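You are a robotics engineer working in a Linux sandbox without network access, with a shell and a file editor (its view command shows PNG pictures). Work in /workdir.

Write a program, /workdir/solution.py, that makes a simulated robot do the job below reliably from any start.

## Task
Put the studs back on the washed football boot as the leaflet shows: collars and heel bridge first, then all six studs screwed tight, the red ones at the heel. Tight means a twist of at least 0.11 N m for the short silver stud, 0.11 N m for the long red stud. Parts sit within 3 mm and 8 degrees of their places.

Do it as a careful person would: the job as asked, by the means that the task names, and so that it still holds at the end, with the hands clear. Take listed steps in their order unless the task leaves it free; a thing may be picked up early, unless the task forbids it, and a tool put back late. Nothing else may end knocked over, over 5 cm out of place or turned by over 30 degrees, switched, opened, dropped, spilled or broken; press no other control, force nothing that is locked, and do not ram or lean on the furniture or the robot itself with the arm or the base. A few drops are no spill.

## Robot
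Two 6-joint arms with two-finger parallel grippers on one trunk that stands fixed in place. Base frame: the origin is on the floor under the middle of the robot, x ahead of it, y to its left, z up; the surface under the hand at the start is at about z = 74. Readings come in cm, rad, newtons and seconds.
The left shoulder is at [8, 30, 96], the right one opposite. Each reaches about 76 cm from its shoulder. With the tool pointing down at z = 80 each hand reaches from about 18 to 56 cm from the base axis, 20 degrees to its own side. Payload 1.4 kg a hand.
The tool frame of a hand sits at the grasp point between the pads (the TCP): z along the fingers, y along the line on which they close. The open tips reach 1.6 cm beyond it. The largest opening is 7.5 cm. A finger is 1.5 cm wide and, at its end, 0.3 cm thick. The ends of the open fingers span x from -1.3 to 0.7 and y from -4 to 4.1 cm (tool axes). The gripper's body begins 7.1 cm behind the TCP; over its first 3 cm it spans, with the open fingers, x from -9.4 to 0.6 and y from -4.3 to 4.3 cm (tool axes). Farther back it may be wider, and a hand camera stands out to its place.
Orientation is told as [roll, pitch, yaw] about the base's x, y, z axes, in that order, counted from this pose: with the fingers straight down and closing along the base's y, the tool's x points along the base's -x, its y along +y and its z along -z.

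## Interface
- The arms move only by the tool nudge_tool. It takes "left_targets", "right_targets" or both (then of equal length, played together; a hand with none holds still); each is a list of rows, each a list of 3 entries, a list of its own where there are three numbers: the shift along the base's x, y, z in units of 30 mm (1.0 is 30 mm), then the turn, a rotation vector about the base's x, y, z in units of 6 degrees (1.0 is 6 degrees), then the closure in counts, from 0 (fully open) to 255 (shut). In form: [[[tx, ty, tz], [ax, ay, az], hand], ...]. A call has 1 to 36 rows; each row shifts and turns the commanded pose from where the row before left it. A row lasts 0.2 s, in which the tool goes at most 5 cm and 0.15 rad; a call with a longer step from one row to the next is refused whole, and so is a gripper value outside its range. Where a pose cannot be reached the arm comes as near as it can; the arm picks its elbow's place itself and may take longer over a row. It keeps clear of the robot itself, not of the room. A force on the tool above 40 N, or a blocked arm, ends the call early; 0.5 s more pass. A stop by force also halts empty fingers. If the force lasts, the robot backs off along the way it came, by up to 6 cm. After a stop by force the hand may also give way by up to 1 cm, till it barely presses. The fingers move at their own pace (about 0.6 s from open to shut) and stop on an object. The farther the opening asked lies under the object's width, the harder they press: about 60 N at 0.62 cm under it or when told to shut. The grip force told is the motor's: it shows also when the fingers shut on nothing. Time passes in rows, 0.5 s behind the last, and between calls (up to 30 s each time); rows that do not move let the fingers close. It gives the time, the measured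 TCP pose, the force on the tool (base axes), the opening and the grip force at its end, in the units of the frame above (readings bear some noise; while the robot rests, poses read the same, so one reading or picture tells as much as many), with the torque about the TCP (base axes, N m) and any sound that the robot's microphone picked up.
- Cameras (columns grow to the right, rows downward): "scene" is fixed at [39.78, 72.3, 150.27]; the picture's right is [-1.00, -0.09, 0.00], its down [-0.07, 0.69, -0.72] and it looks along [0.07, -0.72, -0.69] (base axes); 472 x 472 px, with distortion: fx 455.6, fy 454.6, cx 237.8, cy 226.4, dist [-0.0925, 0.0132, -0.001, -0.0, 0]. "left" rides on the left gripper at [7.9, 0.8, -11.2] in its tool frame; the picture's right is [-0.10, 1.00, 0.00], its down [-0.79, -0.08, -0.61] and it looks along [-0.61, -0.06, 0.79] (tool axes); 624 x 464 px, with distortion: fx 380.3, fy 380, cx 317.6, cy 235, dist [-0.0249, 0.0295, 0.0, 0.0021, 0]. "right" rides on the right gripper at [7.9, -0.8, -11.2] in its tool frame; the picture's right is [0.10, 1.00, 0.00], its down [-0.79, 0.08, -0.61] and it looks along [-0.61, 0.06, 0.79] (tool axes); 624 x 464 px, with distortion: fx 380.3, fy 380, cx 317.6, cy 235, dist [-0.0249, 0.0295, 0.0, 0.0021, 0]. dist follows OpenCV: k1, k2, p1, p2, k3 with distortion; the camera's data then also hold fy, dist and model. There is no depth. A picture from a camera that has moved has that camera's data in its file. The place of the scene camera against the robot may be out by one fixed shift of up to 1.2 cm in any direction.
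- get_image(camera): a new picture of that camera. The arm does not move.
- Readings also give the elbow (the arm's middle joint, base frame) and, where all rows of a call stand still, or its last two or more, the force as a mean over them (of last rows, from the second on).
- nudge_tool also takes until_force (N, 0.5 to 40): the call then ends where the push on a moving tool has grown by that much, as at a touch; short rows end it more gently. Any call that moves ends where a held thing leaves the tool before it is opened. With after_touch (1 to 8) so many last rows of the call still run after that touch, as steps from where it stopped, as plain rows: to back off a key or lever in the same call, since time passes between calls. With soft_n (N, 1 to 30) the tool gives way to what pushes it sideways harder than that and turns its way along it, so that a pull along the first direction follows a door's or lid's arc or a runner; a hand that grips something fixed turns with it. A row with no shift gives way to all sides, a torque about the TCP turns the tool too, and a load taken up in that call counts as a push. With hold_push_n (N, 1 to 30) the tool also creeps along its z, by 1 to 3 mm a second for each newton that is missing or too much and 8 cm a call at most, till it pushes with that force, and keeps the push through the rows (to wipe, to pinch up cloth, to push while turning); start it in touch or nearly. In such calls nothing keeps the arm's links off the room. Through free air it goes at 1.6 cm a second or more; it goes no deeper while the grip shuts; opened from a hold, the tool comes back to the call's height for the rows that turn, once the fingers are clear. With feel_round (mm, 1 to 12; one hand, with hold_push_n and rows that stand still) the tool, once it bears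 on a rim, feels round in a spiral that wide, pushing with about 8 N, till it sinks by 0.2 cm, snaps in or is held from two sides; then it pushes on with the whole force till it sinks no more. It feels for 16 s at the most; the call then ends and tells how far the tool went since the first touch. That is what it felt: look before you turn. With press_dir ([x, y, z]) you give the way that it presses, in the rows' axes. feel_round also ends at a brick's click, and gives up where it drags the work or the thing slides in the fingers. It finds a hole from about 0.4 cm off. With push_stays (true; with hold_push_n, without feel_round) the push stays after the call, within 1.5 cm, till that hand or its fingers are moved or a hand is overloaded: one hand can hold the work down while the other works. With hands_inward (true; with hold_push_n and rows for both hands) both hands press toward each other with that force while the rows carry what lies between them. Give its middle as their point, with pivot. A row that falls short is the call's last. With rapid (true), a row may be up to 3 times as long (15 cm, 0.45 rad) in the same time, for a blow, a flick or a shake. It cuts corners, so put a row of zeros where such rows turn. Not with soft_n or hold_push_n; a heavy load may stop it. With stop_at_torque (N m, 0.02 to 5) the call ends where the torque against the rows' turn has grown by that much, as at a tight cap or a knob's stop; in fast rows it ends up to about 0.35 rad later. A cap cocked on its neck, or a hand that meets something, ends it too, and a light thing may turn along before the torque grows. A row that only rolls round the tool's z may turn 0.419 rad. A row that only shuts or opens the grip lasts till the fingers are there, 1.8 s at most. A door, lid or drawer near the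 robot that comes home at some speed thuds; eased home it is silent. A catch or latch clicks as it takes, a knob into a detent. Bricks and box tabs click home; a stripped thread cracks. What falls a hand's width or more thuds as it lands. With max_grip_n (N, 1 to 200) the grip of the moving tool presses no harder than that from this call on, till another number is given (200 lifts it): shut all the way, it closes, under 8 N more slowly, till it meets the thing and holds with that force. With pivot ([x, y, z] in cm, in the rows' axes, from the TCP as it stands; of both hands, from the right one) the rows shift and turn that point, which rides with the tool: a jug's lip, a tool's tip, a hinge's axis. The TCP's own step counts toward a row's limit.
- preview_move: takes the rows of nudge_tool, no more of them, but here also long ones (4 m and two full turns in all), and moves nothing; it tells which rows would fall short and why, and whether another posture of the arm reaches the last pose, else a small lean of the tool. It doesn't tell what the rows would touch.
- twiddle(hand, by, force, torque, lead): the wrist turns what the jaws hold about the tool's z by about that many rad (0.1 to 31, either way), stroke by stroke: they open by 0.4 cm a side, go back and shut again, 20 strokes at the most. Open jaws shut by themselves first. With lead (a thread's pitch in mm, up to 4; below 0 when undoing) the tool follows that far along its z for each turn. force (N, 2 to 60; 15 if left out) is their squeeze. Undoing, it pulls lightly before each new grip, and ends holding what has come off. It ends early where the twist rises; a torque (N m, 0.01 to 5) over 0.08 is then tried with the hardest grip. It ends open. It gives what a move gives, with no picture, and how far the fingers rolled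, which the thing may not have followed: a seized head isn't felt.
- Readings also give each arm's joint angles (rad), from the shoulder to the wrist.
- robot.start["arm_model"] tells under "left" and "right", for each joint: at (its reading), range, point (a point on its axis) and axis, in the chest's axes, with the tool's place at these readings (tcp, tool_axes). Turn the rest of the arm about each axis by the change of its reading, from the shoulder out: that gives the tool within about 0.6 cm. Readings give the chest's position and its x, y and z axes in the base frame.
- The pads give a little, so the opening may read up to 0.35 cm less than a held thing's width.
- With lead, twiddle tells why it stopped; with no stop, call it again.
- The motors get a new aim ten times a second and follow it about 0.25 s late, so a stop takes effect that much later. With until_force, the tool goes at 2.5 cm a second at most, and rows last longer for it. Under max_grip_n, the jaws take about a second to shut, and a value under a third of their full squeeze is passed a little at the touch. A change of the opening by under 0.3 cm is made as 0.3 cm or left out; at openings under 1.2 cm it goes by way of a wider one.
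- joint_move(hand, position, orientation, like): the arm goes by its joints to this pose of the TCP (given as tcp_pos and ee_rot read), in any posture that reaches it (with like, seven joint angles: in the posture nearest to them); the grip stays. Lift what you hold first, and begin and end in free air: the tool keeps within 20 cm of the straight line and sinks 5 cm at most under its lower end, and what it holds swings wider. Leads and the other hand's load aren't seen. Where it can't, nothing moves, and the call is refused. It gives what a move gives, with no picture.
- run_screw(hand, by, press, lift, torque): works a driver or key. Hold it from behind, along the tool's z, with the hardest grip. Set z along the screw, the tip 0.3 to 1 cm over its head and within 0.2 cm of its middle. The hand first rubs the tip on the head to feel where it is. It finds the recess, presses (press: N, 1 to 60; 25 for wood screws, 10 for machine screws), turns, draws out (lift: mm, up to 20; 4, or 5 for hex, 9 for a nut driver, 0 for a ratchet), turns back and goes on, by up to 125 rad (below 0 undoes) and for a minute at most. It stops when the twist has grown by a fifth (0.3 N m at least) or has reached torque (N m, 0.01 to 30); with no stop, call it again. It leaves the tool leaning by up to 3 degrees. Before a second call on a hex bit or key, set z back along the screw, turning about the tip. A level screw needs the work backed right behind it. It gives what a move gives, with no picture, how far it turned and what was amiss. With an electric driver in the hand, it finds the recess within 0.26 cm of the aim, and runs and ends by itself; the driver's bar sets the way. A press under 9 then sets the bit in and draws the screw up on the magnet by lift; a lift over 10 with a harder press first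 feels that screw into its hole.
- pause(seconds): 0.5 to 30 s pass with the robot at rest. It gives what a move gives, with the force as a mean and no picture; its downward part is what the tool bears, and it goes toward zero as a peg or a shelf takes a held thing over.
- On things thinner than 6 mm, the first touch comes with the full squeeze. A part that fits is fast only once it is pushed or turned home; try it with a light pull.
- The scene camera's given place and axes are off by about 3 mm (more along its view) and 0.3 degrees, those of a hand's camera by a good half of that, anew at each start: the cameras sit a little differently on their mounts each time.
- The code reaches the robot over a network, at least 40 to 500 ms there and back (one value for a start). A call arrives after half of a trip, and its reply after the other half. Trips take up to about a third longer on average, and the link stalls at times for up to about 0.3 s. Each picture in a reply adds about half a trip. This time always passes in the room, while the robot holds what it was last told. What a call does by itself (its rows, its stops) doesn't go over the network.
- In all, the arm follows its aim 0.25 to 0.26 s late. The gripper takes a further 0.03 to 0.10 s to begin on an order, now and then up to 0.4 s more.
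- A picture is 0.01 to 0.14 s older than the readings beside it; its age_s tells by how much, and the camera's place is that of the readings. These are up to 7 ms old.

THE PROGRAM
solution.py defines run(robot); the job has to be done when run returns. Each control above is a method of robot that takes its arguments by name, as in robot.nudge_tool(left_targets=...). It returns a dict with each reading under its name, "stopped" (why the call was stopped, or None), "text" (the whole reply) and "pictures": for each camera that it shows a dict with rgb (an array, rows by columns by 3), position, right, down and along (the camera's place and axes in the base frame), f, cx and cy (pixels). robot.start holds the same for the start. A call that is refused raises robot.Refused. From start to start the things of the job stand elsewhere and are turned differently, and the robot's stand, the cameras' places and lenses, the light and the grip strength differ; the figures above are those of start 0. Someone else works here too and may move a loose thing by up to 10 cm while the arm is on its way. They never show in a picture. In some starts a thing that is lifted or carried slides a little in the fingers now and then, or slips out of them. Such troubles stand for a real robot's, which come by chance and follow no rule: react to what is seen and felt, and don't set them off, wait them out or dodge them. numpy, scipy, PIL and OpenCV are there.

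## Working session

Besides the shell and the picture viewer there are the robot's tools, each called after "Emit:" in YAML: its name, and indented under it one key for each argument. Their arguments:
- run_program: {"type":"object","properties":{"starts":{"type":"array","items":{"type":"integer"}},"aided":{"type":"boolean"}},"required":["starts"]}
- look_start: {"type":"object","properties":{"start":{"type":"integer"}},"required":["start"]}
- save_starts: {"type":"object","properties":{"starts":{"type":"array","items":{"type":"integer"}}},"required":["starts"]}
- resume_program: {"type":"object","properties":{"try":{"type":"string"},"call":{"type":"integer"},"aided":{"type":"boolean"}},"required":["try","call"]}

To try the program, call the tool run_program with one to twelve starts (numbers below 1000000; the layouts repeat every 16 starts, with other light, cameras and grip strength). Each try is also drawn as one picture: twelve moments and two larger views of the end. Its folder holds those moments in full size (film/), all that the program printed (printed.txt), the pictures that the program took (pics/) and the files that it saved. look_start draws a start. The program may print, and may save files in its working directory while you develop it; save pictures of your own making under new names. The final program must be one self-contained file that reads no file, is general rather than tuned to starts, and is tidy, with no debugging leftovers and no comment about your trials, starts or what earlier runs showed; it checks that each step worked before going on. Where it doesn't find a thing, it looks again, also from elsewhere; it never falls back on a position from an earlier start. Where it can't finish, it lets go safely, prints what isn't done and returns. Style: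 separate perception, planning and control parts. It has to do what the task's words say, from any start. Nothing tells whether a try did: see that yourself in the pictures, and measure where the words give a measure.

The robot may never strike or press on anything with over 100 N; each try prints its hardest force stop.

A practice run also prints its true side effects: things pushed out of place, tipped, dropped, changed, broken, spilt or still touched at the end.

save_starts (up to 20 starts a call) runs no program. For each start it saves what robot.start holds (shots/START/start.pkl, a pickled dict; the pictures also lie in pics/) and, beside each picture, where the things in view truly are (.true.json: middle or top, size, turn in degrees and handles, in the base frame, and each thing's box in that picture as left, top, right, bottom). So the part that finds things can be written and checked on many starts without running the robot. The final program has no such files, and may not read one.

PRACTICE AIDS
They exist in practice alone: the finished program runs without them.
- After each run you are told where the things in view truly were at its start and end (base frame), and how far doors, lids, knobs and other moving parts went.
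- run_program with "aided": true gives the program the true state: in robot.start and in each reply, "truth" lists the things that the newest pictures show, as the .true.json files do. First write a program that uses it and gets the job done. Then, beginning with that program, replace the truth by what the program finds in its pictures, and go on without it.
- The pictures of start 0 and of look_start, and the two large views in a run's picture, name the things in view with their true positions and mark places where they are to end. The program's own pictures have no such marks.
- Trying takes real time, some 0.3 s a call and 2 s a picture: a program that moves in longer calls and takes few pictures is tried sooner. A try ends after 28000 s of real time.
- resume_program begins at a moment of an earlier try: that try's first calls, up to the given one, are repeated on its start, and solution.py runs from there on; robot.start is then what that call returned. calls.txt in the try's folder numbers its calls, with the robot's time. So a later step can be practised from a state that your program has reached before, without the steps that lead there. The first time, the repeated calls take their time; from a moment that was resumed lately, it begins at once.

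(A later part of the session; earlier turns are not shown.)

```bash
cd /workdir; cat src/i_skills.py
```

```text
# =============================================================================
# Control: going about and looking
# =============================================================================

class Scout:
    """Takes the arms, one at a time, to where they are needed, and looks for things."""

    def __init__(self, rig):
        self.rig, self.room, self.arms = rig, rig.room, rig.arms
        self.working = None

    def ready_arms(self):
        return [arm for arm in self.arms if arm.camera in self.room.oriented]

    def lookout(self, arm, outward, reach=20, height=100, tilt=4):
        """A pose high up and close to the arm's base, turned outward from straight ahead."""
        yaw = np.sign(arm.model.base[1]) * outward * DEG
        return Pose(arm.model.base * [1, 1, 0] + reach * heading(yaw) + height * UP, tool_rotation(yaw, tilt * DEG))

    def travel(self, arm, pose, width=None):
        """Go to a pose by a clear route, with the other arm out of the way."""
        if self.working is not arm:
            self.park()
        self.working = arm
        spheres = np.vstack([hand_spheres(max(arm.hand.width, width or 0))]
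                            + [load_spheres(part) for part in self.room.held_by(arm.hand)])
        route = Planner(self.room).route(arm, pose, spheres)
        if route is None:
            raise Mishap(f"no clear way for the {arm.side} arm")
        for q in route:
            arm.swing(q, closure_for(width) if width and q is route[-1] else None)

    def park(self):
        if self.working:
            self.travel(self.working, self.lookout(self.working, 55))
        self.working = None

    def look_at(self, point, distance, arms=None, **style):
        """A view of a point from whichever hand gets the best one; None where neither does."""
        planner = Planner(self.room)
        choices = [(*planner.viewpoint(arm, point, distance, **style), arm) for arm in arms or self.arms]
        _, pose, arm = max(choices, key=lambda choice: choice[0] + 0.2 * (choice[2] is self.working and choice[0] > 0))
        if pose is None:
            return None
        self.travel(arm, pose, 7.5)
        return self.rig.look(arm)

    def overview(self):
        self.park()
        self.room.study(self.rig.look())

    def get_ready(self):
        """Find the boot, and let each hand learn its errors from it."""
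        for arm in self.arms:
            self.rig.look(arm, self.rig.robot.start).fit(arm.gripper)
        self.room.study(self.rig.look(None, self.rig.robot.start))
        for arm in self.arms:
            arm.shift(9 * UP)
            arm.swing(arm.model.solve(self.lookout(arm, 55)))
        self.overview()
        for arm, outward in itertools.product(self.arms, (-25, 0, -50, 25)):
            if not self.room.boot:
                self.travel(arm, self.lookout(arm, outward, 26, 106, 18))
                self.room.study(self.rig.look(arm))
        if not self.room.boot:
            raise Mishap("the boot is nowhere to be seen")
        for arm in reversed(self.arms):
            for turn, tilt, distance in ((0, 20, 30), (-35, 40, 24), (35, 40, 24)):
                view = self.look_at(self.room.boot.pose.apply(BOOT_MIDDLE), distance, [arm], turn=turn * DEG, tilt=tilt * DEG)
                if view:
                    view.fit(arm.gripper)
                    self.room.spot_boot(view)
                    self.room.spot_leaflet(view)
        if not self.ready_arms():
            raise Mishap("no hand gets a good look at the boot")
        self.search(lambda: self.room.block, self.room.boot.pose.apply([0, -35, 0]))

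    def search(self, found, near):
        """Look over the table, outward from a point, till what is wanted has been found; gives that."""
        self.overview()
        middle = self.room.boot.pose.apply(BOOT_MIDDLE)
        points = [point for point in box((27, 41, 55, 69), np.arange(-63, 64, 18), (TABLE_Z,))
                  if level_gap(point, middle) < 50]
        result = found()
        for point in sorted([near * [1, 1, 0] + TABLE_Z * UP, *points], key=lambda point: level_gap(point, near)):
            view = not result and self.look_at(point, 32)
            if view:
                self.room.study(view)
                result = found()
        return result

    def sight(self, part, arm):
        """Look at where a part should be; tells whether it is still there."""
        place = part.holder.pose.apply([0, 0, BLOCK_HEIGHT + 0.5]) if part.holder else part.middle
        view = self.look_at(place, 27, [arm])
        if not view:
            return True
        self.room.spot_block(view)
        if not part.holder:
            self.room.spot_parts(view)
        if part in self.room.parts and self.room.refit(view, part, np.pi):
            return True
        self.room.forget(part)
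        self.room.dismissed.append((part.kind, place))
        return False

    def confirm(self, part, place):
        """Look from several sides whether a collar or the bridge sits at a place on the boot."""
        views = (self.look_at(part.middle, 20, self.ready_arms(), turn=turn * DEG, tilt=25 * DEG) for turn in (-40, 0, 40))
        return any(view and self.room.sits_at(view, part, place) for view in views)

    def inspect(self):
        """Look over the sole, and forget the parts that are no longer where they were put."""
        doubtful = [part for part in self.room.held_by(self.room.boot) if part.parts[0][0].hue]
        for turn in (0, -40, 40):
            if doubtful:
                place = np.mean([part.middle for part in doubtful], axis=0)
                view = self.look_at(place, 26, self.ready_arms(), turn=turn * DEG)
                shares = self.room.fit_boot(view or self.rig.look())
                doubtful = [part for part in doubtful if not shares[part]]
        for part in doubtful:
            self.room.forget(part)


# =============================================================================
# Control: taking, seating and screwing
# =============================================================================

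CARRY_FORCE = 35
SCREW_FORCE = 30
SCREW_HEIGHT = 1.25             # of the fingers' ends above the pad
FREE_TURNS, MOST_TURNS = 5, 11  # before a stud can be tight, and after which it must be
STUD_START = 1.5                # of a stud's head above the pad, before it is turned
SET_DOWN_GAP = 0.4              # from here a part is lowered onto the table by feel


class Fitter:
    def __init__(self, scout):
        self.scout, self.rig, self.room = scout, scout.rig, scout.room

    def take(self, arm, part, grip):
        _, tool, way = Planner(self.room, part).stance(arm, part.kind, part.pose, grip, taking=True)
        if tool is None:
            raise Mishap(f"the {part.kind} is out of reach")
        offset = part.pose.inverse() @ tool

        def over(height):
            return (part.pose @ offset).shifted(height * way)

        self.scout.travel(arm, over(3.5), grip.width + OPEN_BY)
        if not self.room.refit(self.rig.look(arm), part):
            self.room.forget(part)
            raise Mishap(f"the {part.kind} is not where it was")
        arm.settle(over(1.9), 0.3, 0.5)
        arm.settle(over(0.6), 0.25, 0.4)
        self.room.refit(self.rig.look(arm), part, 8 * DEG)
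        arm.settle(over(0))
        width = arm.shut(CARRY_FORCE)
        if abs(width - grip.width) > 0.4:
            self.room.forget(part)
            raise Mishap(f"the fingers missed the {part.kind}")
        doubt = [0.15 if lying(part.pose) else 0.05, 0.02, 0.05, 0.01, 0.02, 0.01]
        part.hand_to(arm.hand)
        R = rot_exp(np.cross(part.local.R @ offset.R[:, 1], [0, 1, 0])) @ part.local.R
        part.put(Pose(part.local.p * [1, 0, 1] - R @ offset.p * [0, 1, 0], R), doubt, arm.hand)
        arm.shift(2.5 * way, step=0.6)

    def check_hold(self, arm, part):
        """Look where the hand is, whether it still holds a part, and whether that has slid."""
        if arm.hand.width < 0.8:
            raise Mishap(f"the {part.kind} has slipped out")
        view = self.rig.look(arm)
        self.room.fit_boot(view)
        self.room.refit_held(view, part)

    def bring(self, arm, part, goal, clearance):
        """Hold a part just above its goal, given as a function; gives the tool's pose for a shift from that goal."""
        grip = Grip(part.local.inverse(), arm.hand.width, 0)
        tool = Planner(self.room).stance(arm, part.kind, goal(), grip).tool
        if tool is None:
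            raise Mishap(f"the place for the {part.kind} is out of reach")
        turn = rot_z(bearing((goal().inverse() @ tool @ part.local).R[:, 0]))

        def over(shift):
            return (goal() @ Pose(R=turn)).shifted(shift) @ part.local.inverse()

        self.scout.travel(arm, over((clearance + 3) * UP))
        self.check_hold(arm, part)
        arm.settle(over((clearance + 0.8) * UP), 0.2, 0.3)
        self.check_hold(arm, part)
        return over

    def press_home(self, arm, part, over, clearance):
        """Lower a part onto its goal; where it lands on a rim, wiggle it, and then try beside it."""
        def is_home(within):
            self.check_hold(arm, part)
            return arm.hand.pose.p[2] - over(shift).p[2] < within

        for forward, left in ((0, 0), (-0.3, 0), (0.3, 0), (0, 0.25), (0, -0.25), (-0.6, 0), (0.6, 0)):
            shift = forward * arm.ahead + left * np.cross(UP, arm.ahead)
            arm.settle(over(shift + (clearance + 0.4) * UP), 0.1, 0.3)
            arm.lower(over(shift), clearance + 0.1)
            if is_home(0.2):
                return
            arm.wiggle(0.4)
            arm.lower(over(shift), 9)
            if is_home(0.3):
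                return
            arm.relax()
            arm.shift(0.8 * UP)
        raise Mishap(f"the {part.kind} does not go home")

    def set_down(self, arm, part, spot):
        over = self.bring(arm, part, lambda: spot.shifted(SET_DOWN_GAP * UP), 0.0)
        arm.lower(over(-SET_DOWN_GAP * UP), 0.3, beyond=1.0)
        part.rest(part.pose.p, bearing(spot.R[:, 1]) - np.pi / 2, 0.4)
        arm.let_go()

    def free_hand(self, arm):
        """Get a hand empty and into free air; what it still holds is laid on the table."""
        if not arm.holding:
            for part in self.room.held_by(arm.hand):
                self.room.forget(part)
        elif not self.room.held_by(arm.hand):
            arm.open(arm.hand.width + OPEN_BY)
        arm.send([arm.aim.shifted(3 * UP)], arm.closure if arm.holding else closure_for(max(arm.hand.width, 1.0)))
        for part in self.room.held_by(arm.hand):
            planner, grip = Planner(self.room), Grip(part.local.inverse(), arm.hand.width, 0)
            spots = list(planner.free_spots(part.kind))
            if part.kind in STUD_FACETS:
                spots += [Pose([*spot.p[:2], TABLE_Z + SHANK_LENGTH]) for spot in spots[::12]]
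            scores = [planner.stance(arm, part.kind, spot.shifted(SET_DOWN_GAP * UP), grip).score for spot in spots]
            self.set_down(arm, part, spots[np.argmax(scores)])

    def seat(self, arm, part, place):
        """Put a collar or the bridge on its sockets."""
        boot = self.room.boot
        over = self.bring(arm, part, lambda: boot.pose @ place, 0.5)
        self.press_home(arm, part, over, 0.5)
        part.put(place, SEATED, boot)
        arm.let_go()
        at_once = part.kind == "collar" and self.room.sits_at(self.rig.look(arm), part, place)
        if not (at_once or self.scout.confirm(part, place)):
            self.room.forget(part)
            raise Mishap(f"the {part.kind} does not sit right")

    def start_stud(self, arm, part, socket):
        """Set a stud into its socket and give it a first twist."""
        boot = self.room.boot
        place = Pose(socket + STUD_START * UP)
        over = self.bring(arm, part, lambda: boot.pose @ place, 0.6)
        self.press_home(arm, part, over, 0.6)
        part.put(place, [0.03, 0.03, 0.2, 0, 0, 0], boot)
        arm.relax()
        arm.shift(-0.25 * UP)
        offset = arm.aim.p - arm.hand.reading_for(arm.hand.pose).p
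        poses = Planner(self.room, part).first_twist(arm, boot.pose.apply(socket))
        arm.send([arm.hand.reading_for(pose).shifted(offset) for pose in poses[1:]])
        arm.let_go()


class Wrench:
    """Screws a started stud down, stroke by stroke, with the tilted hand swinging round the stud's axis."""

    def __init__(self, scout, part, socket):
        self.scout, self.rig, self.room, self.part, self.socket = scout, scout.rig, scout.room, part, socket
        planner, point = Planner(self.room, part), self.room.boot.pose.apply(socket) + SCREW_HEIGHT * UP
        choices = [(*planner.sweep(arm, point, SCREW_OPENING), arm) for arm in scout.ready_arms()]
        _, self.tilt, self.first, self.last, self.arm = max(
            choices, key=lambda choice: choice[0] * (1.1 if choice[4] is scout.working else 1))
        if self.tilt is None:
            raise Mishap(f"there is no room to turn the {part.kind}")

    def at(self, yaw, lift=0.0):
        return pinch(self.room.boot.pose.apply(self.socket) + (SCREW_HEIGHT + lift) * UP, yaw, self.tilt)

    def arc(self, end, trim):
        """Swing to a yaw, while the aim's offset from the stud changes evenly to the trim."""
        hand = self.arm.hand
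        start = end + wrap(bearing(self.arm.ahead) - end)
        offset = self.arm.aim.p - hand.reading_for(self.at(start)).p
        shares = np.linspace(0, 1, int(abs(end - start) / (7.6 * DEG)) + 2)[1:]
        self.arm.send([hand.reading_for(self.at(start + share * (end - start))).shifted(offset + share * (trim - offset))
                       for share in shares])

    def look(self):
        self.room.fit_boot(self.rig.look(self.arm))

    def grip(self):
        """Shut the jaws on the head, at another height where they meet the dome or the collar."""
        for lift in (0, -0.1, 0.1, -0.2, 0.2):
            self.arm.settle(self.at(self.first, lift), 0.22, 0.18)
            if 1.2 < self.arm.shut(SCREW_FORCE) < 1.6:
                return
            self.arm.open(SCREW_OPENING)
            self.look()
        self.room.forget(self.part)
        raise Mishap(f"the {self.part.kind} does not stand in its socket")

    def stroke(self, steps):
        """Turn the head; gives how often its corners forced the jaws apart."""
        widths = [self.arm.hand.width]
        with contextlib.suppress(Slip):
            for yaw in np.linspace(self.first, self.last, steps + 1)[1:]:
                self.arc(yaw, -0.15 * UP)
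                widths.append(self.arm.hand.width)
        self.arm.open(SCREW_OPENING)
        return len(find_peaks([*widths, 0], height=1.37, prominence=0.085)[0])

    def tighten(self):
        """Go on till the head stays put under the jaws, which takes about twice the twist that is asked."""
        arm, span = self.arm, self.first - self.last
        self.scout.travel(arm, self.at(self.last, 3.5), SCREW_OPENING)
        self.look()
        self.arc(self.first, 3.5 * UP)
        self.look()
        arm.settle(self.at(self.first, 0.6), 0.2, 0.3)
        rides, trim = 0, -0.2 * UP
        for count in range(int(MOST_TURNS * 2 * np.pi / span)):
            if count % 6 == 0:
                self.look()
            self.grip()
            running = count * span < FREE_TURNS * 2 * np.pi
            rides += self.stroke(1 if running else int(span / (20 * DEG) + 0.5)) * (not running)
            if rides >= 2:
                arm.shift(3 * UP, step=1.0)
                self.part.put(Pose(self.socket + COLLAR_HEIGHT * UP), [0.03, 0.03, 0.05, 0, 0, 0], self.room.boot)
                self.part.tight = True
                return
            self.arc(self.first, trim)
            trim = np.clip(trim + 0.6 * (self.at(self.first).p - arm.hand.pose.p), -0.8, 0.8)
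        raise Mishap(f"the {self.part.kind} does not get tight")
```

```bash
cd /workdir; cat src/g_planning.py src/h_arm.py
```

```text
# =============================================================================
# Planning: grips, viewpoints and routes
# =============================================================================

Grip = namedtuple("Grip", "tool width merit")        # the tool's pose in the frame of the part
Stance = namedtuple("Stance", "score tool way")      # the way leads up from the tool's pose
Transfer = namedtuple("Transfer", "score arm part grip goal")
TIP_LIFT = 0.25
OPEN_BY = 1.7
HEX_WIDTH = 1.4
SCREW_OPENING = 2.9


def lying(pose):
    return pose.R[2, 2] < 0.5


def on_table(pose):
    return pose.p[2] < TABLE_Z + 1.5


def grips_for(kind, pose, exact):
    """The ways to take a part that rests like this; exact ones leave no doubt how it lies in the fingers."""
    frame, best_tilt, tilts = Pose(), 33, (15, 25, 33, 40, 45, 50, 53)
    if kind == "collar":
        spots = [((0, 0), 0, 2.1, 0.0)]
    elif kind == "bridge":
        spots = [((-0.2, 0), yaw, 1.2, -0.01 * abs(yaw)) for yaw in ((0,) if exact else (0, -15, 15))]
        if not exact:
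            spots += [((-2, 0), yaw, 2.1, -0.1 - 0.005 * abs(yaw)) for yaw in (0, -15, 15, -30, 30)]
            spots += [((0, 0), 90, 6.0, -0.35)]
    elif lying(pose):
        frame = resting(kind, (0, 0), 0).inverse().shifted([-TABLE_Z, 0, 0])
        spots = [((0.12, 0), 0, HEX_WIDTH, -0.2)]
        if exact:
            best_tilt, tilts = -10, (-26, -18, -10, -3)
        else:
            length = np.ptp(np.vstack([hull.points for hull in STUD_FACETS[kind]])[:, 2])
            spots = [((0, 0), side + yaw, HEX_WIDTH, -0.2 - 0.008 * abs(yaw)) for side in (0, 180) for yaw in (0, -12, 12, -24, 24)]
            spots += [((length / 2 - SHANK_LENGTH - HEX_MIDDLE[2], 0), yaw, length, -0.5) for yaw in (90, -90)]
    else:
        spots = [((0, 0), 0, HEX_WIDTH, 0.0)]
    if not exact:
        tilts += (0, -15, -30)
    return [Grip(frame @ pinch([*spot, TIP_LIFT], yaw * DEG, tilt * DEG), width, merit - 0.004 * abs(tilt - best_tilt))
            for spot, yaw, width, merit in spots for tilt in tilts]


def like_poses(kind, pose):
    """The poses in which a part looks as it does in this one."""
    turns = np.arange(0, 360, 360 if lying(pose) else 180 if kind == "bridge" else 10) * DEG
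    return [Pose(pose.p, pose.R @ rot_z(turn)) for turn in turns]


def load_spheres(part):
    xs = (-2, 0, 2) if part.kind == "bridge" else (0,)
    return np.c_[part.local.apply([[x, 0, 0.3] for x in xs]), np.full(len(xs), 1.2)]


def off_radial(arm, pose):
    """The angle by which the hand is turned from the arm's own direction."""
    return wrap(bearing(pose.R[:, 1]) - np.pi / 2 - bearing(pose.p - arm.model.base))


class Planner:
    """Plans for the room as it is believed to be now; the ignored things are no obstacles."""

    def __init__(self, room, *ignored):
        self.room, self.comforts = room, {}
        things = [thing for thing in room.things() if not isinstance(thing.holder, Hand)]
        self.solids = [solid for thing in things if thing not in ignored for solid in thing.solids()]

    def gaps(self, spheres):
        """Each sphere's distance from the nearest obstacle."""
        flat = spheres.reshape(-1, 4)
        gaps = flat[:, 2] - TABLE_Z
        for shape, pose in self.solids:
            local = pose.local(flat[:, :3])
            near = np.linalg.norm(local - shape.middle, axis=1) < shape.radius + 4 + flat[:, 3]
            if near.any():
                gaps[near] = np.minimum(gaps[near], shape.distance(local[near]))
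        return (gaps - flat[:, 3]).reshape(spheres.shape[:-1])

    def comfort(self, arm, pose, width, room=0.0):
        """1 where the arm takes the pose with ease and keeps clear, below 0 where it can't."""
        key = (arm.side, pose.p.tobytes(), pose.R.tobytes(), width, room)
        if key not in self.comforts:
            q = arm.model.solve(pose)
            q = arm.hand.joints_for(pose) if arm.model.ease(q) > -0.4 else q
            comfort = min(arm.model.ease(q), 1.0)
            if comfort > 0:
                spheres = arm.hand.body(q, hand_spheres(width))
                wanted = np.minimum(0.35 + 0.08 * np.linalg.norm(spheres[:, :3] - pose.apply(FINGER_END), axis=1), 2.5)
                comfort = min(comfort, np.min((self.gaps(spheres) - room) / wanted))
            self.comforts[key] = comfort
        return self.comforts[key]

    def stance(self, arm, kind, pose, grip, taking=False):
        """The best way to hold a part at a pose with this grip; from the table it may be taken at a slant."""
        best = Stance(0.0, None, UP)
        tools = sorted((like @ grip.tool for like in like_poses(kind, pose)), key=lambda tool: abs(off_radial(arm, tool)))
        for tool, slant in itertools.product(tools, (0, 1) if taking and on_table(pose) else (0,)):
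            cost, comfort = 0.1 * (abs(off_radial(arm, tool)) + slant), 1.0
            way = UP - slant * np.cross(tool.R[:, 1], UP)
            for height, leeway in ((0, 1), (3.5, 2), (1.7, 2)):
                if comfort - cost > best.score:
                    comfort = min(comfort, leeway * self.comfort(arm, tool.shifted(height * way), grip.width + OPEN_BY))
            if comfort - cost > best.score:
                best = Stance(comfort - cost, tool, way)
        return best

    def transfer(self, arms, part, start, goal, least=0.0):
        """The best way to bring a part from one pose to another with one grip, or None."""
        best, grips = None, grips_for(part.kind, start, exact=not on_table(goal))
        for arm, grip in itertools.product(arms, sorted(grips, key=lambda grip: -grip.merit)):
            score = 1.0
            for pose in (start, goal):
                if score + grip.merit > (best.score if best else -1) and score > least:
                    score = min(score, self.stance(arm, part.kind, pose, grip, pose is start).score)
            if score > least and score + grip.merit > (best.score if best else -1):
                best = Transfer(score + grip.merit, arm, part, grip, goal)
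        return best

    def free_spots(self, kind):
        """Poses in which a part can rest on the open table in front of the boot."""
        boot = self.room.boot.pose
        for x, y in itertools.product((-15, -21, -27), (-9, 3, -21, 15)):
            place = boot.apply([x, y, 0])
            if self.gaps(np.array([[*place[:2], TABLE_Z + 9, 0], [*place[:2], TABLE_Z + 5, 0]])).min() > 4.9:
                for yaw in range(0, {"collar": 30, "bridge": 180}.get(kind, 360), 30):
                    yield resting(kind, place, yaw * DEG)

    def detour(self, arms, part, goal):
        """A first transfer to a spot on the table from which a second one reaches the goal, or None."""
        best = Transfer(-1.0, None, part, None, None)
        for spot in self.free_spots(part.kind) if part.holder is None else ():
            second = self.transfer(arms, part, spot, goal)
            first = second and second.score > best.score and self.transfer(arms, part, part.pose, spot)
            if first and min(first.score, second.score) > best.score:
                best = first._replace(score=min(first.score, second.score))
            if best.score > 0.7:
                break
        return best if best.arm else None

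    def in_sight(self, eye, point):
        return not any(shape.blocks(pose.local(eye), pose.local([point]), 0.3)[0]
                       for shape, pose in self.solids if shape.radius > 10)

    def viewpoint(self, arm, point, distance, turn=0.0, tilt=15 * DEG):
        """A pose from which the hand's camera sees the point below the fingers, and its score."""
        best = (0.0, None)
        choices = box(np.arange(-80, 81, 20) * DEG, np.arange(0, 51, 10) * DEG, distance * np.array([1, 1.2, 1.5, 2]))
        costs = np.abs(choices - [turn, tilt, distance]) @ [0.25, 0.3, 0.5 / distance]
        for cost, (yaw, lean, reach) in zip(np.sort(costs), choices[np.argsort(costs)]):
            if 2 - cost <= best[0]:
                break
            R = tool_rotation(bearing(point - arm.model.base) + yaw, lean)
            eye = point - reach * R @ [-0.4, 0, 0.917]
            pose = Pose(eye - R @ arm.mount.p, R)
            comfort = self.comfort(arm, pose, 7.5, room=2.5) if self.in_sight(eye, point) else -1
            if comfort > 0 and 1 + comfort - cost > best[0]:
                best = (1 + comfort - cost, pose)
        return best

    def first_twist(self, arm, axis):
        """Poses that turn the tool clockwise round an upright axis, as far as there is room."""
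        poses = (arm.hand.pose.turned(rot_z(-k * 5 * DEG), axis) for k in range(13))
        return list(itertools.takewhile(lambda pose: min(self.comfort(arm, pose.shifted(lift * UP), SCREW_OPENING)
                                                         for lift in (0, 2)) > 0.5, poses))

    def sweep(self, arm, point, width):
        """The best stroke round an upright axis through a point: score, tilt, first and last yaw."""
        best = (0.0, None, None, None)
        yaws = bearing(point - arm.model.base) + np.arange(-75, 76, 7.5) * DEG
        for tilt in np.array([33, 40, 46, 52, 58]) * DEG:
            comfort = np.array([self.comfort(arm, pinch(point, yaw, tilt), width) for yaw in yaws])
            for steps, gain in ((16, 1.0), (14, 0.9), (8, 0.55), (6, 0.45), (4, 0.1), (2, 0.02)):
                worst = np.lib.stride_tricks.sliding_window_view(comfort, steps + 1).min(axis=1)
                scores = gain * np.minimum(worst / 0.6, 1) * (1 - 0.01 * np.abs(np.arange(len(worst)) + steps / 2 - 10))
                k = scores.argmax()
                if scores[k] * (1 - 0.1 * tilt) > best[0]:
                    best = (scores[k] * (1 - 0.1 * tilt), tilt, yaws[k + steps], yaws[k])
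        return best

    def stopovers(self, arm, q):
        """Postures above, behind and beside a given one, for getting to it or away from it."""
        pose, swing = arm.model.forward(q), rot_z(q[0])
        shifts = [[-back, 0, lift] for lift in (4, 9, 16, 24) for back in (0, 5, 12, 22)]
        shifts += [[-back, aside, lift] for back, lift in ((0, 2), (6, 8)) for aside in (-5, 5)] + [[-6, 0, 1.5]]
        poses = [pose.shifted(swing @ shift) for shift in shifts]
        poses += [Pose(arm.model.base + swing @ [out, 0, 5], tool_rotation(q[0], tilt * DEG)) for out, tilt in ((22, 8), (36, 25))]
        return [q] + [q for q in map(arm.model.solve, poses) if arm.model.ease(q) > 0.3]

    def route(self, arm, goal, spheres):
        """Postures that lead the hand, given as spheres, to a pose; None where there is no clear way."""
        ends = [arm.hand.q, arm.hand.joints_for(goal)]
        bodies = [arm.hand.body(q, spheres) for q in ends]
        end_gaps = [self.gaps(body) for body in bodies]
        known = {}

        def clear(a, b, margin):
            """Whether a leg keeps the margin, which sets in gradually from the route's ends."""
            key = (a.tobytes(), b.tobytes())
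            if key not in known:
                path = np.array([arm.hand.body(q, spheres) for q in np.linspace(a, b, int(length(a, b) / 2.5) + 2)])
                known[key] = self.gaps(path), [np.linalg.norm((path - body)[..., :3], axis=2) for body in bodies]
            gaps, ways = known[key]
            wanted = np.minimum(*[gap - 0.3 + 0.1 * margin * way for gap, way in zip(end_gaps, ways)])
            return np.all(gaps >= np.minimum(wanted, margin))

        def length(a, b):
            return np.linalg.norm((a - b) * [50, 45, 35, 22, 18, 9])

        ways = [(ends[0], a, b, ends[1]) for a, b in itertools.product(*[self.stopovers(arm, q) for q in ends])]
        ways.sort(key=lambda way: sum(length(a, b) + 5 * (a is not b) for a, b in zip(way, way[1:])))
        for margin, way in itertools.product((2.5, 1.6, 0.9), ways):
            if clear(*way[:2], margin) and clear(*way[2:], margin) and clear(*way[1:3], margin):
                return [b for a, b in zip(way, way[1:]) if a is not b]
        return None

# =============================================================================
# Control: one arm
# =============================================================================

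SHUT = 255


class Mishap(Exception):
    """A step did not work."""


class Slip(Mishap):
    """What a hand held has left its fingers."""


def closure_for(width):
    return int(round(np.clip(SHUT * (1 - width / 7.5), 0, SHUT)))


def straight_path(start, end, step=2.5):
    twist = start.twist_to(end)
    count = int(max(np.linalg.norm(twist[:3]) / step, np.linalg.norm(twist[3:]) / 0.145)) + 1
    return [start.twisted(twist * k / count) for k in range(1, count + 1)]


def joint_path(model, q_start, q_end, step=3.5):
    poses = [model.forward(q_start + (q_end - q_start) * k / 12) for k in range(13)]
    twists = np.array([a.twist_to(b) for a, b in zip(poses, poses[1:])])
    count = int(12 * max(np.linalg.norm(twists[:, :3], axis=1).max() / step,
                         np.linalg.norm(twists[:, 3:], axis=1).max() / 0.125)) + 1
    return [model.forward(q_start + (q_end - q_start) * k / count) for k in range(1, count + 1)]


class Arm:
    """Moves one tool to true poses; aim is the pose that the motors were last told."""

    def __init__(self, rig, side):
        self.rig, self.side, self.model = rig, side, ARMS[side]
        self.hand = Hand(rig.belief, side)
        self.hand.read(rig.robot.start)
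        self.aim, self.closure = self.hand.reading, closure_for(self.hand.width)
        self.mount = self.hand.reading.inverse() @ Picture(rig.robot.start["pictures"][side]).told
        self.camera = Thing(rig.belief, self.mount, [0.2] * 3 + [0.002] * 3, holder=self.hand)
        self.gripper = Thing(rig.belief, Pose(), np.zeros(6), holder=self.hand)

    def play(self, aims, **options):
        """One call with aims as rows; gives why it stopped, if it did."""
        rows = []
        for aim in aims:
            step = self.aim.twist_to(aim)
            rows.append([list(step[:3] / 3), list(step[3:] / (6 * DEG)), self.closure])
            self.aim = aim
        reply = self.rig.robot.nudge_tool(**{self.side + "_targets": rows}, **options)
        self.rig.absorb(reply)
        if reply["stopped"] or "out of reach" in reply["text"]:
            self.aim = self.hand.reading
        return reply["stopped"]

    def pace(self, aim):
        """The longest step of a row; a stretched arm goes slowly, or it would ring."""
        return np.clip(0.6 * self.model.spare_reach(self.model.solve(aim)), 0.5, 4.5)

    def send(self, aims, closure=None):
        """Go through aims; where a held thing only shifts in the fingers, grip it again and go on."""
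        self.closure = self.closure if closure is None else closure
        aims, shifts = [self.model.attainable(aim) for aim in aims], 0
        while aims:
            aims = [aim for leg in zip([self.aim, *aims], aims) for aim in straight_path(*leg, self.pace(leg[1]))]
            stop = self.play(aims[:36])
            if stop and "left the tool" in stop and shifts < 5:
                row = int(re.search(r"\d+", stop)[0]) if "row" in stop else len(aims[:36])
                self.play([self.aim])
                aims, shifts = aims[row - 1:], shifts + 1
            elif stop:
                raise Mishap(f"the {self.side} arm stopped: {stop}")
            else:
                aims = aims[36:]
            if self.closure == SHUT and not self.holding:
                raise Slip(f"the {self.side} hand is empty")

    @property
    def holding(self):
        return self.closure == SHUT and self.hand.width > 0.25

    def swing(self, q, closure=None):
        self.send(joint_path(self.model, self.model.solve(self.aim), q), closure)

    def shift(self, shift, step=2.5):
        self.send(straight_path(self.aim, self.aim.shifted(shift), step))

    def open(self, width):
        self.send([self.aim], closure_for(width))

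    def shut(self, force):
        self.closure = SHUT
        if self.play([self.aim], max_grip_n=force):
            self.play([self.aim])
        return self.hand.width

    def trim(self, miss):
        """Move the aim by a twist, and on through the swing joint's play."""
        lever = np.cross(UP, self.hand.pose.p - self.model.base)
        aside = miss[:3] @ lever / np.linalg.norm(lever)
        play = lever * (self.hand.slack + np.sign(aside) * self.hand.PLAY) * (abs(aside) > 0.04)
        step = np.clip(np.linalg.norm(miss[:3]) / 3, 0.35, 1.5)
        self.send(straight_path(self.aim, self.aim.twisted(miss + np.r_[play, 0, 0, 0]), step))

    def settle(self, pose, level=0.1, height=0.15, tries=5):
        """Trim the aim till the tool rests at the pose, in spite of friction and play."""
        for k in range(tries):
            miss = self.hand.pose.twist_to(pose)
            if np.hypot(*miss[:2]) < level and abs(miss[2]) < height:
                break
            self.trim(miss * [1, 1, 1, 0.6, 0.6, 0.6] * (1 if k < 2 else 0.7))
            if np.linalg.norm(self.hand.reading.p - self.aim.p) > 2.2:
                self.relax()
                raise Mishap(f"something is in the way of the {self.side} hand")

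    @property
    def ahead(self):
        return np.cross(self.hand.pose.R[:, 1], UP)

    @property
    def lag(self):
        """How far the tool stays above its aim; it grows with what the tool presses on."""
        return self.hand.reading.p[2] - self.aim.p[2]

    def lower(self, pose, free, beyond=0.4):
        """Go down toward a pose till the tool bears on something; steer only while more than free above it."""
        sunk = 1.0
        while self.lag < (0.75 if sunk < 0.1 else 1.5) and self.hand.pose.p[2] > pose.p[2] - beyond:
            before = self.hand.pose.p
            steer = 0.7 * (pose.p - before) if before[2] - pose.p[2] > free else -0.08 * self.ahead * (self.lag > 0.3)
            self.trim(np.r_[steer[:2], -0.25, 0, 0, 0])
            sunk = before[2] - self.hand.pose.p[2]

    def wiggle(self, size):
        """Let the aim circle once, so that what bears on a rim may slip in."""
        ahead, turns = self.ahead, np.linspace(0, 3 * np.pi, 13)
        self.send([self.aim.shifted(size * (np.sin(t) * ahead + 0.7 * np.cos(t) * np.cross(UP, ahead))) for t in turns]
                  + [self.aim])

    def relax(self):
        """Take back what the aim presses by."""
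        self.shift((self.hand.reading.p - self.aim.p) * 0.7)

    def let_go(self):
        self.relax()
        self.open(self.hand.width + OPEN_BY)
        self.shift(3 * UP, step=1.0)


class Rig:
    """Both arms and all cameras."""

    def __init__(self, robot):
        self.robot, self.belief = robot, Belief()
        self.arms = [Arm(self, side) for side in SIDES]
        self.room = Room(self.belief)
        self.scene = Thing(self.belief, Picture(robot.start["pictures"]["scene"]).told, [0.7] * 3 + [0.005] * 3)

    def absorb(self, reply):
        for arm in self.arms:
            arm.hand.read(reply)

    def look(self, arm=None, reply=None):
        """A view from a hand's camera, taken once it is at rest, or from the scene camera."""
        name = arm.side if arm else "scene"
        picture = Picture((reply or self.robot.get_image(camera=name))["pictures"][name])
        if arm and np.linalg.norm(picture.told.p - (arm.hand.reading @ arm.mount).p) > 0.3:
            self.absorb(self.robot.pause(seconds=1.0))
            picture = Picture(self.robot.get_image(camera=name)["pictures"][name])
        if arm:
            arm.hand.move_to(picture.told @ arm.mount.inverse())
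            arm.gripper.parts = gripper_parts(arm.hand.width)
        spheres = np.vstack([other.hand.body(other.hand.q, hand_spheres(other.hand.width))
                             for other in self.arms if other is not arm])
        return View(picture, arm.camera if arm else self.scene, self.room, [arm.gripper] if arm else [], spheres)
```

```bash
cd /workdir; cat src/e_finding.py src/f_room.py
```

```text
# =============================================================================
# Perception: finding things
# =============================================================================

Patch = namedtuple("Patch", "middle bearing length width window own surround whole")
Sighting = namedtuple("Sighting", "kind place bearing")
SEEN_SIZES = {"collar": ((1.6, 2.8), (0.8, 2.8)), "red stud": ((1.2, 3.2), (0.9, 2.4)),
              "bridge": ((5.0, 7.2), (1.5, 3.0)), "silver stud": ((1.1, 3.4), (0.5, 2.6))}


class TopView:
    """A view redrawn from straight above on one level; clear marks the cells that nothing known hides."""

    def __init__(self, view, centre, half, scale, covers):
        self.scale, self.corner = scale, np.array(centre, float) - [half, half, 0]
        picture, camera, count = view.picture, view.camera.pose, int(2 * half)
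        cells = (np.stack(np.meshgrid(np.arange(count), np.arange(count)), axis=-1) + 0.5) * scale - 0.5
        pixels = picture.project(camera, self.place(cells.reshape(-1, 2))).reshape(count, count, 2)
        pixels = cv2.resize(pixels.astype(np.float32), None, fx=scale, fy=scale)
        self.eye = camera.p
        self.clear = cv2.remap(view.free(covers), pixels, None, cv2.INTER_NEAREST) > 0
        self.rgb = cv2.remap(picture.rgb, pixels, None, cv2.INTER_LINEAR)
        self.grey = self.rgb.mean(axis=2)

    def place(self, cells):
        cells = np.atleast_2d(cells)
        return self.corner + np.c_[(cells + 0.5) / self.scale, np.zeros(len(cells))]

    def cell(self, points):
        return (np.asarray(points)[..., :2] - self.corner[:2]) * self.scale - 0.5

    def blurred(self, image, sigma):
        return cv2.GaussianBlur(np.float32(image), (0, 0), sigma * self.scale)

    def typical(self, image, span):
        return cv2.medianBlur(np.clip(image, 0, 255).astype(np.uint8), int(span * self.scale) | 1).astype(np.float32)


def find_sockets(view):
    """The boot's pose, with the numbers and pixels of the brass sockets that show; None where it doesn't."""
    top = TopView(view, [45, 0, TABLE_Z + SEAT_HEIGHT + BOSS.middle[2]], 64, 5, ())
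    red, green, blue = np.moveaxis(top.rgb, 2, 0)
    warmth = np.clip(red - blue - 5, 0, 60) * (top.clear & (red > green) & (green > blue))
    glint = top.blurred(warmth, 0.35) - top.blurred(warmth, 1.0)
    dark = top.typical(top.grey, 3.5) < 0.8 * np.median(view.picture.grey[view.picture.grey > 70])
    rows, columns = np.nonzero((glint == ndimage.maximum_filter(glint, 9)) & (glint > 2) & dark & top.clear)
    order = np.argsort(-glint[rows, columns])[:24]
    places = top.place(np.c_[columns, rows][order])
    spots, pattern = places[:, 0] + 1j * places[:, 1], SOCKETS[:, 0] + 1j * SOCKETS[:, 1]
    sole = box(np.linspace(-2, 2, 5), np.linspace(-20, 1, 22), (0,))
    plain = np.float32(top.clear & (top.grey < 1.4 * top.typical(top.grey, 3.5) + 5) & dark)
    best, result = 0.0, None
    for (i, j), (a, b) in itertools.product(itertools.permutations(range(len(spots)), 2),
                                            ((0, 5), (1, 4), (0, 3), (1, 2), (2, 5), (3, 4))):
        turn = (spots[j] - spots[i]) / (pattern[b] - pattern[a])
        if not 0.82 < abs(turn) < 1.22:
            continue
        origin = spots[i] - turn * pattern[a]
        gaps = np.abs(origin + turn * pattern[:, None] - spots)
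        seen = gaps.min(axis=1) < 0.8
        score = np.sum(1.2 - gaps.min(axis=1)[seen])
        if seen.sum() >= 4 and score > best:
            pose = Pose([origin.real, origin.imag, TABLE_Z + SEAT_HEIGHT], rot_z(np.angle(turn)))
            cells = top.cell(Pose(pose.p, abs(turn) * pose.R).apply(sole))
            if sample(plain, cells).mean() > 0.9 * max(sample(np.float32(top.clear), cells).mean(), 0.4):
                pixels = view.picture.project(view.camera.pose, places[gaps.argmin(axis=1)[seen]])
                best, result = score, (pose, np.flatnonzero(seen), pixels)
    return result


def find_leaflet(view, near, covers):
    """The pose of the leaflet that stands behind a point, told by its print, and a score up to 1."""
    picture, camera, free = view.picture, view.camera.pose, view.free(covers)
    blur = 0.7 * picture.focal[0] / (np.linalg.norm(camera.p - near) + 20)
    light = cv2.GaussianBlur(picture.grey * free, (0, 0), blur) / (cv2.GaussianBlur(np.float32(free), (0, 0), blur) + 1e-3)

    def poses(guesses):
        return [Pose([*near[:2], TABLE_Z], rot_z(yaw)) @ Pose([behind, aside, 0]) for yaw, behind, aside in guesses]

    def scores(guesses):
        pixels = picture.project(camera, np.vstack([pose.apply(PAGE_POINTS) for pose in poses(guesses)]))
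        u, v = np.rint(np.clip(pixels, 0, picture.size - 1)).astype(int).T.reshape(2, len(guesses), -1)
        seen = free[v, u].astype(float)
        count = seen.sum(axis=1, keepdims=True) + 1e-6
        a, b = ((x - np.sum(x * seen, axis=1, keepdims=True) / count) * seen for x in (light[v, u], PAGE_SHADES))
        likeness = np.sum(a * b, axis=1) / np.sqrt(np.sum(a * a, axis=1) * np.sum(b * b, axis=1) + 1e-6)
        return likeness * np.minimum(count[:, 0] / 170, 1)

    step = np.array([5 * DEG, 2.0, 2.0])
    guesses = box(bearing(near) + step[0] * np.arange(-9, 10), np.arange(6, 31, 2), np.arange(-24, 25, 2))
    for _ in range(4):
        step = step / 2
        best = guesses[np.argsort(-scores(guesses))[:4]]
        guesses = (best[:, None] + box(*[(-1, 0, 1)] * 3) * step).reshape(-1, 3)
    return poses(best)[0], scores(best)[0]


def patches(top, mask, least):
    """Connected patches of a mask: middle, bearing, length, width and the patch's own cells and surround."""
    count, labels, stats, _ = cv2.connectedComponentsWithStats(np.uint8(mask))
    pad = int(1.5 * top.scale)
    for k in range(1, count):
        left, up, wide, high, area = stats[k]
        if area >= least * top.scale**2 and max(wide, high) < 25 * top.scale:
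            window = np.s_[max(up - pad, 0):up + high + pad, max(left - pad, 0):left + wide + pad]
            own = ndimage.binary_fill_holes(labels[window] == k)
            rows, columns = np.nonzero(own)
            points = top.place(np.c_[columns + window[1].start, rows + window[0].start])
            spreads, axes = np.linalg.eigh(np.cov(points[:, :2].T))
            width, length = np.ptp(points[:, :2] @ axes, axis=0) + 1 / top.scale
            away = ndimage.distance_transform_edt(~own) / top.scale
            yield Patch(points.mean(axis=0), bearing(axes[:, 1]), length, width, window, own,
                        (away > 0.6) & (away < 1.4), top.clear[window][away < 0.4].mean())


def find_block(view, near, reach, covers):
    """The pose of the wooden block, where most of it shows."""
    top = TopView(view, [*near[:2], TABLE_Z + BLOCK_HEIGHT * 0.6], reach + 8, 4, covers)
    red, green, blue = np.moveaxis(top.rgb, 2, 0)
    wood = np.uint8(top.clear & (red - blue > 0.25 * (red + 20)) & (red > 1.1 * green))
    wood = cv2.morphologyEx(wood, cv2.MORPH_CLOSE, np.ones((7, 7), np.uint8))
    best = None
    for patch in patches(top, wood, 70):
        _, (a, b), angle = cv2.minAreaRect(cv2.findNonZero(np.uint8(patch.own)))
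        length, width = max(a, b) / top.scale, min(a, b) / top.scale
        if 11.5 < length < 17.5 and 7.2 < width < 12 and level_gap(patch.middle, near) < reach:
            best = Pose([*patch.middle[:2], TABLE_Z], rot_z(angle * DEG + (a < b) * np.pi / 2))
    return best


def stud_at(view, free, hole):
    """What stands in a hole of the block: a kind of stud or "nothing"; None where the view doesn't tell."""
    pixels = view.picture.project(view.camera.pose, hole + lathe((0.25, 0.7), (0.25, 0.9), (0.1, 1.0), sides=6))
    if sample(free, pixels).min() < 1:
        return None
    red, wood = (sample(view.picture.colour(hue)[0], pixels).mean() for hue in ("red", "wood"))
    return "red stud" if red > 0.5 else "nothing" if wood > 0.8 else "silver stud"


def find_parts(view, near, reach, covers):
    """Sightings (kind, place, bearing) of the small parts that lie on the table."""
    top = TopView(view, [*near[:2], TABLE_Z + 0.6], reach + 6, 6, covers)
    if not top.clear.any():
        return []
    red, green, blue = np.moveaxis(top.rgb, 2, 0)
    table = np.median(top.grey[top.clear])
    ground = top.typical(np.where(top.clear, top.grey, table), 7)
    contrast = np.log((top.grey + 10) / (ground + 10)) * top.clear
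    colourful = np.ptp(top.rgb, axis=2) > 0.25 * (top.grey + 20)
    bare = top.clear & ~colourful & (np.abs(contrast) < 0.15) & (np.abs(np.log((ground + 1) / table)) < 0.6)
    close = np.ones((5, 5), np.uint8)
    masks = {"collar": (green - blue > 0.3 * (green + 20)) & (green > 0.72 * red),
             "red stud": red - green > 0.4 * (red + 20),
             "bridge": (contrast > 0.17) & ~colourful,
             "silver stud": (np.abs(contrast) > 0.17) & ~colourful}
    sightings = []
    for kind, mask in masks.items():
        lengths, widths = SEEN_SIZES[kind]
        for patch in patches(top, cv2.morphologyEx(np.uint8(mask & top.clear), cv2.MORPH_CLOSE, close), 0.4):
            smear = 1.2 * level_gap(patch.middle, top.eye) / (top.eye[2] - TABLE_Z)
            fits = lengths[0] < patch.length < lengths[1] + smear and widths[0] < patch.width < widths[1] + smear / 2
            alone = bare[patch.window][patch.surround].sum() / max(top.clear[patch.window][patch.surround].sum(), 1)
            glints = kind != "silver stud" or contrast[patch.window][patch.own].max() > 0.25
            if (fits and glints and patch.whole > (0.7 if kind == "collar" else 0.97) and alone > (0.7 if kind in STUD_FACETS else 0.35)
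                    and level_gap(patch.middle, near) < reach and smear < 2.6
                    and all(level_gap(patch.middle, other.place) > (3.2 if other.kind == "bridge" else 1.8) for other in sightings)):
                sightings.append(Sighting(kind, patch.middle * [1, 1, 0] + TABLE_Z * UP, patch.bearing))
    return sightings


def draw_stud(view, kind, pose, corner, size):
    """A stud with each facet in a shade of its own, as the view would show it on a square of pixels."""
    image, camera = np.zeros((size, size), np.float32), view.camera.pose
    eye, light = pose.local(camera.p), (0.7 * UP + 0.5 * camera.R[:, 0]) @ pose.R
    for k in (0, 1, 2) if eye[2] > 0 else (2, 1, 0):
        hull = STUD_FACETS[kind][k]
        corners = np.int32(np.rint(8 * (view.picture.project(camera, pose.apply(hull.points)) - corner)))
        front = hull.equations @ [*eye, 1] > 0
        shades = (2.5, 1, 1)[k] + (0.3, 0.8, 0.3)[k] * hull.equations[:, :3] @ light
        for triangle, shade in zip(hull.simplices[front], shades[front]):
            cv2.fillConvexPoly(image, corners[triangle], shade, shift=3)
    return image


def edge_directions(image, sigma, faint):
    """Two channels that tell how the edges run, whichever of their sides is the lighter one."""
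    down, right = np.gradient(cv2.GaussianBlur(image, (0, 0), sigma))
    slope = sigma * (right + 1j * down)
    doubled = slope**2 / (np.abs(slope)**2 + faint**2)
    return np.dstack([doubled.real, doubled.imag]).astype(np.float32)


def match_stud(view, kind, place, yaws):
    """A stud that lies near a place: its likeness up to 1, the yaw of its head, and the pixel of its hexagon."""
    picture, camera = view.picture, view.camera.pose
    scale = picture.focal[0] / np.linalg.norm(place - camera.p)
    pixel, half, reach = np.rint(picture.project(camera, place)), int(1.8 * scale), int(1.2 * scale)
    sigma = max(0.04 * scale, 0.7)
    light, free = (cv2.getRectSubPix(np.float32(image), (2 * (half + reach) + 1,) * 2, tuple(pixel[0])) for image in
                   (np.log(picture.grey + 20) + (kind == "red stud") * picture.colour("red")[0], view.free([])))
    window = edge_directions(light, sigma, 0.03) * free[..., None]
    trials = []
    for yaw, roll in itertools.product(yaws, np.arange(0, 60, 15) * DEG):
        drawn = draw_stud(view, kind, resting(kind, place, yaw) @ Pose(R=rot_z(roll)), pixel - half, 2 * half + 1)
        shift, score = peak(cv2.matchTemplate(window, edge_directions(drawn, sigma, 0.05), cv2.TM_CCORR_NORMED))
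        trials.append((score, yaw, picture.project(camera, place) + shift))
    return max(trials, key=lambda trial: trial[0])

# =============================================================================
# Perception: what stands where
# =============================================================================

SEATED = [0.03, 0.03, 0.02, 0, 0, 0]        # how well a part's place is known once it is home


class Part(Thing):
    """A collar, bridge or stud; its holder is a hand, the block, the boot, or None on the table."""

    def __init__(self, belief, kind, pose, spread, holder=None):
        super().__init__(belief, pose, spread, SHAPES[kind], holder)
        self.kind, self.tight = kind, False

    def put(self, pose, spread, holder=None):
        super().put(pose, spread, holder)
        self.parts = (HELD_SHAPES if isinstance(holder, Hand) else SHAPES)[self.kind]

    def rest(self, place, yaw, spread):
        """It lies on the table, at about this place."""
        self.put(resting(self.kind, place, yaw), [spread, spread, 0, 0, 0, 0.15 * (self.kind == "bridge")])

    @property
    def middle(self):
        return self.pose.apply(self.parts[-1][0].middle)


class Room:
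    """All that has been found so far."""

    def __init__(self, belief):
        self.belief = belief
        self.platform = Thing(belief, Pose(), np.zeros(6), [(PLATFORM, Pose())])
        self.boot = self.leaflet = self.block = None
        self.leaflet_score, self.parts, self.oriented, self.dismissed = 0.0, [], set(), []

    def things(self):
        return [thing for thing in (self.platform, self.boot, self.leaflet, self.block) if thing] + self.parts

    def held_by(self, holder):
        return [part for part in self.parts if part.holder is holder]

    def loose(self, kind):
        return [part for part in self.parts if part.kind == kind and part.holder in (None, self.block)]

    def fitted(self, kind, socket):
        """The part of this kind that is on a socket of the boot, or None."""
        return next((part for part in self.held_by(self.boot)
                     if part.kind == kind and level_gap(part.local.p, socket) < 1), None)

    def forget(self, part):
        self.parts = [other for other in self.parts if other is not part]

    def study(self, view):
        """Take in whatever a wide view shows."""
        self.spot_boot(view)
        if self.boot:
            self.spot_leaflet(view)
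            self.spot_block(view)
            self.spot_parts(view)

    def spot_boot(self, view):
        """Find the boot by its sockets, or, once a camera has done so, follow their outlines."""
        if view.camera in self.oriented:
            self.fit_boot(view)
            return
        found = find_sockets(view)
        if not found:
            return
        pose, numbers, pixels = found
        boot = self.boot or Thing(self.belief, pose, [5, 5, 0.2, 0, 0, 0.2],
                                  [(BOSS, Pose(socket)) for socket in SOCKETS] + [(BOOT, Pose())])
        prior = self.belief.state
        view.tie(boot, SOCKETS[numbers] + BOSS.middle, pixels)
        if sum(share > 0.5 for share in view.fit(boot)[boot]) < 3:
            self.belief.restore(prior)
        else:
            self.boot = boot
            self.oriented.add(view.camera)

    def fit_boot(self, view, *others):
        return view.fit(self.boot, *self.held_by(self.boot), *others)

    def spot_leaflet(self, view):
        if self.leaflet_score < 0.9 or view.camera.holder is None:
            pose, score = find_leaflet(view, self.boot.pose.apply(BOOT_MIDDLE), [self.boot])
            if score > np.clip(self.leaflet_score, 0.7, 0.9):
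                self.leaflet, self.leaflet_score = Thing(self.belief, pose, np.zeros(6), [(LEAFLET, Pose())]), score

    def spot_block(self, view):
        pose = find_block(view, self.boot.pose.apply(BOOT_MIDDLE), 50, [self.platform, self.boot, self.leaflet])
        if not pose:
            return False
        if not (self.block and level_gap(pose.p, self.block.pose.p) < 2.5 and view.fit(self.block)[self.block]):
            self.parts = [part for part in self.parts if not self.block or part.holder is not self.block]
            self.block = Thing(self.belief, pose, [1, 1, 0, 0, 0, 0.12], [(BLOCK, Pose())])
            if not view.fit(self.block)[self.block]:
                return False
        self.read_holes(view)
        return True

    def read_holes(self, view):
        """Note which kind of stud stands in each of the block's holes."""
        free = view.free([self.platform, self.boot, self.leaflet])
        for hole in BLOCK_HOLES:
            kind = stud_at(view, free, self.block.pose.apply(hole))
            known = [part for part in self.held_by(self.block) if level_gap(part.local.p, hole) < 1]
            if kind and [part.kind for part in known] != [kind]:
                self.parts = [part for part in self.parts if part not in known]
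                if kind in SHAPES:
                    self.parts.append(Part(self.belief, kind, Pose(hole), [0.03] * 3 + [0] * 3, self.block))

    def spot_parts(self, view):
        """Note the parts that lie on the table; gives those that this view shows."""
        covers = [thing for thing in self.things() if thing not in self.held_by(None)]
        seen = []
        for sighting in find_parts(view, self.boot.pose.apply(BOOT_MIDDLE), 56, covers):
            if any(kind == sighting.kind and level_gap(place, sighting.place) < 1.5 for kind, place in self.dismissed):
                continue
            known = [part for part in self.held_by(None) if part.kind == sighting.kind and part not in seen
                     and level_gap(part.pose.p, sighting.place) < 3.5]
            part = min(known, key=lambda part: level_gap(part.pose.p, sighting.place), default=None)
            if not part:
                part = Part(self.belief, sighting.kind, Pose(), np.zeros(6))
                self.parts.append(part)
            part.rest(sighting.place, sighting.bearing, 0.6)
            seen.append(part)
        return seen

    def sits_at(self, view, part, place):
        """Whether a collar or the bridge shows at a place on the boot; a miss along the line of sight tells nothing."""
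        part.put(place, [0.3] * 3 + [0.02] * 3, self.boot)
        shows = bool(self.fit_boot(view)[part])
        centres = np.array([offset.apply(shape.middle) for shape, offset in part.parts])
        seen, wanted = part.pose.apply(centres), (self.boot.pose @ place).apply(centres)
        sight = seen - view.camera.pose.p
        part.put(place, SEATED, self.boot)
        return shows and np.all(np.linalg.norm(np.cross(seen - wanted, sight), axis=1) < 0.27 * np.linalg.norm(sight, axis=1))

    def refit_held(self, view, part):
        """Follow a part that has slid in the fingers, which it does mostly downward."""
        if view.agreement(part) < 0.5:
            down = part.holder.pose.R[2] * [-1, 0, -1]
            spread = np.array([0.1, 0.02, 0.1, 0.01, 0.06, 0.01]) * (0.25 if part.kind in STUD_FACETS else 1)
            view.fit_widely([part], part.slot, spread, np.r_[0.3 * down, 0, 0, 0])

    def refit(self, view, part, doubt=20 * DEG):
        """Fit a resting part, whose heading may be out by the doubt; tells whether it is there."""
        if part.holder or part.kind not in STUD_FACETS:
            things = [part.holder, *self.held_by(part.holder)] if part.holder else [part]
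            return any(view.fit(*things).values()) or view.fit_widely(things, view.camera.holder.drift, 6 * Hand.DRIFT)
        yaws = bearing(part.pose.R[:, 2]) + np.arange(-doubt, doubt, 8 * DEG)
        score, yaw, pixel = match_stud(view, part.kind, part.pose.apply(HEX_MIDDLE), yaws)
        there = score > 0.2 + 0.03 * doubt          # the more headings are tried, the better a chance match gets
        if there:
            part.nominal = part.nominal.turned(rot_z(yaw - bearing(part.pose.R[:, 2])), part.nominal.apply(HEX_MIDDLE))
            view.tie(part, [HEX_MIDDLE], pixel, noise=1.5)
        return there
```

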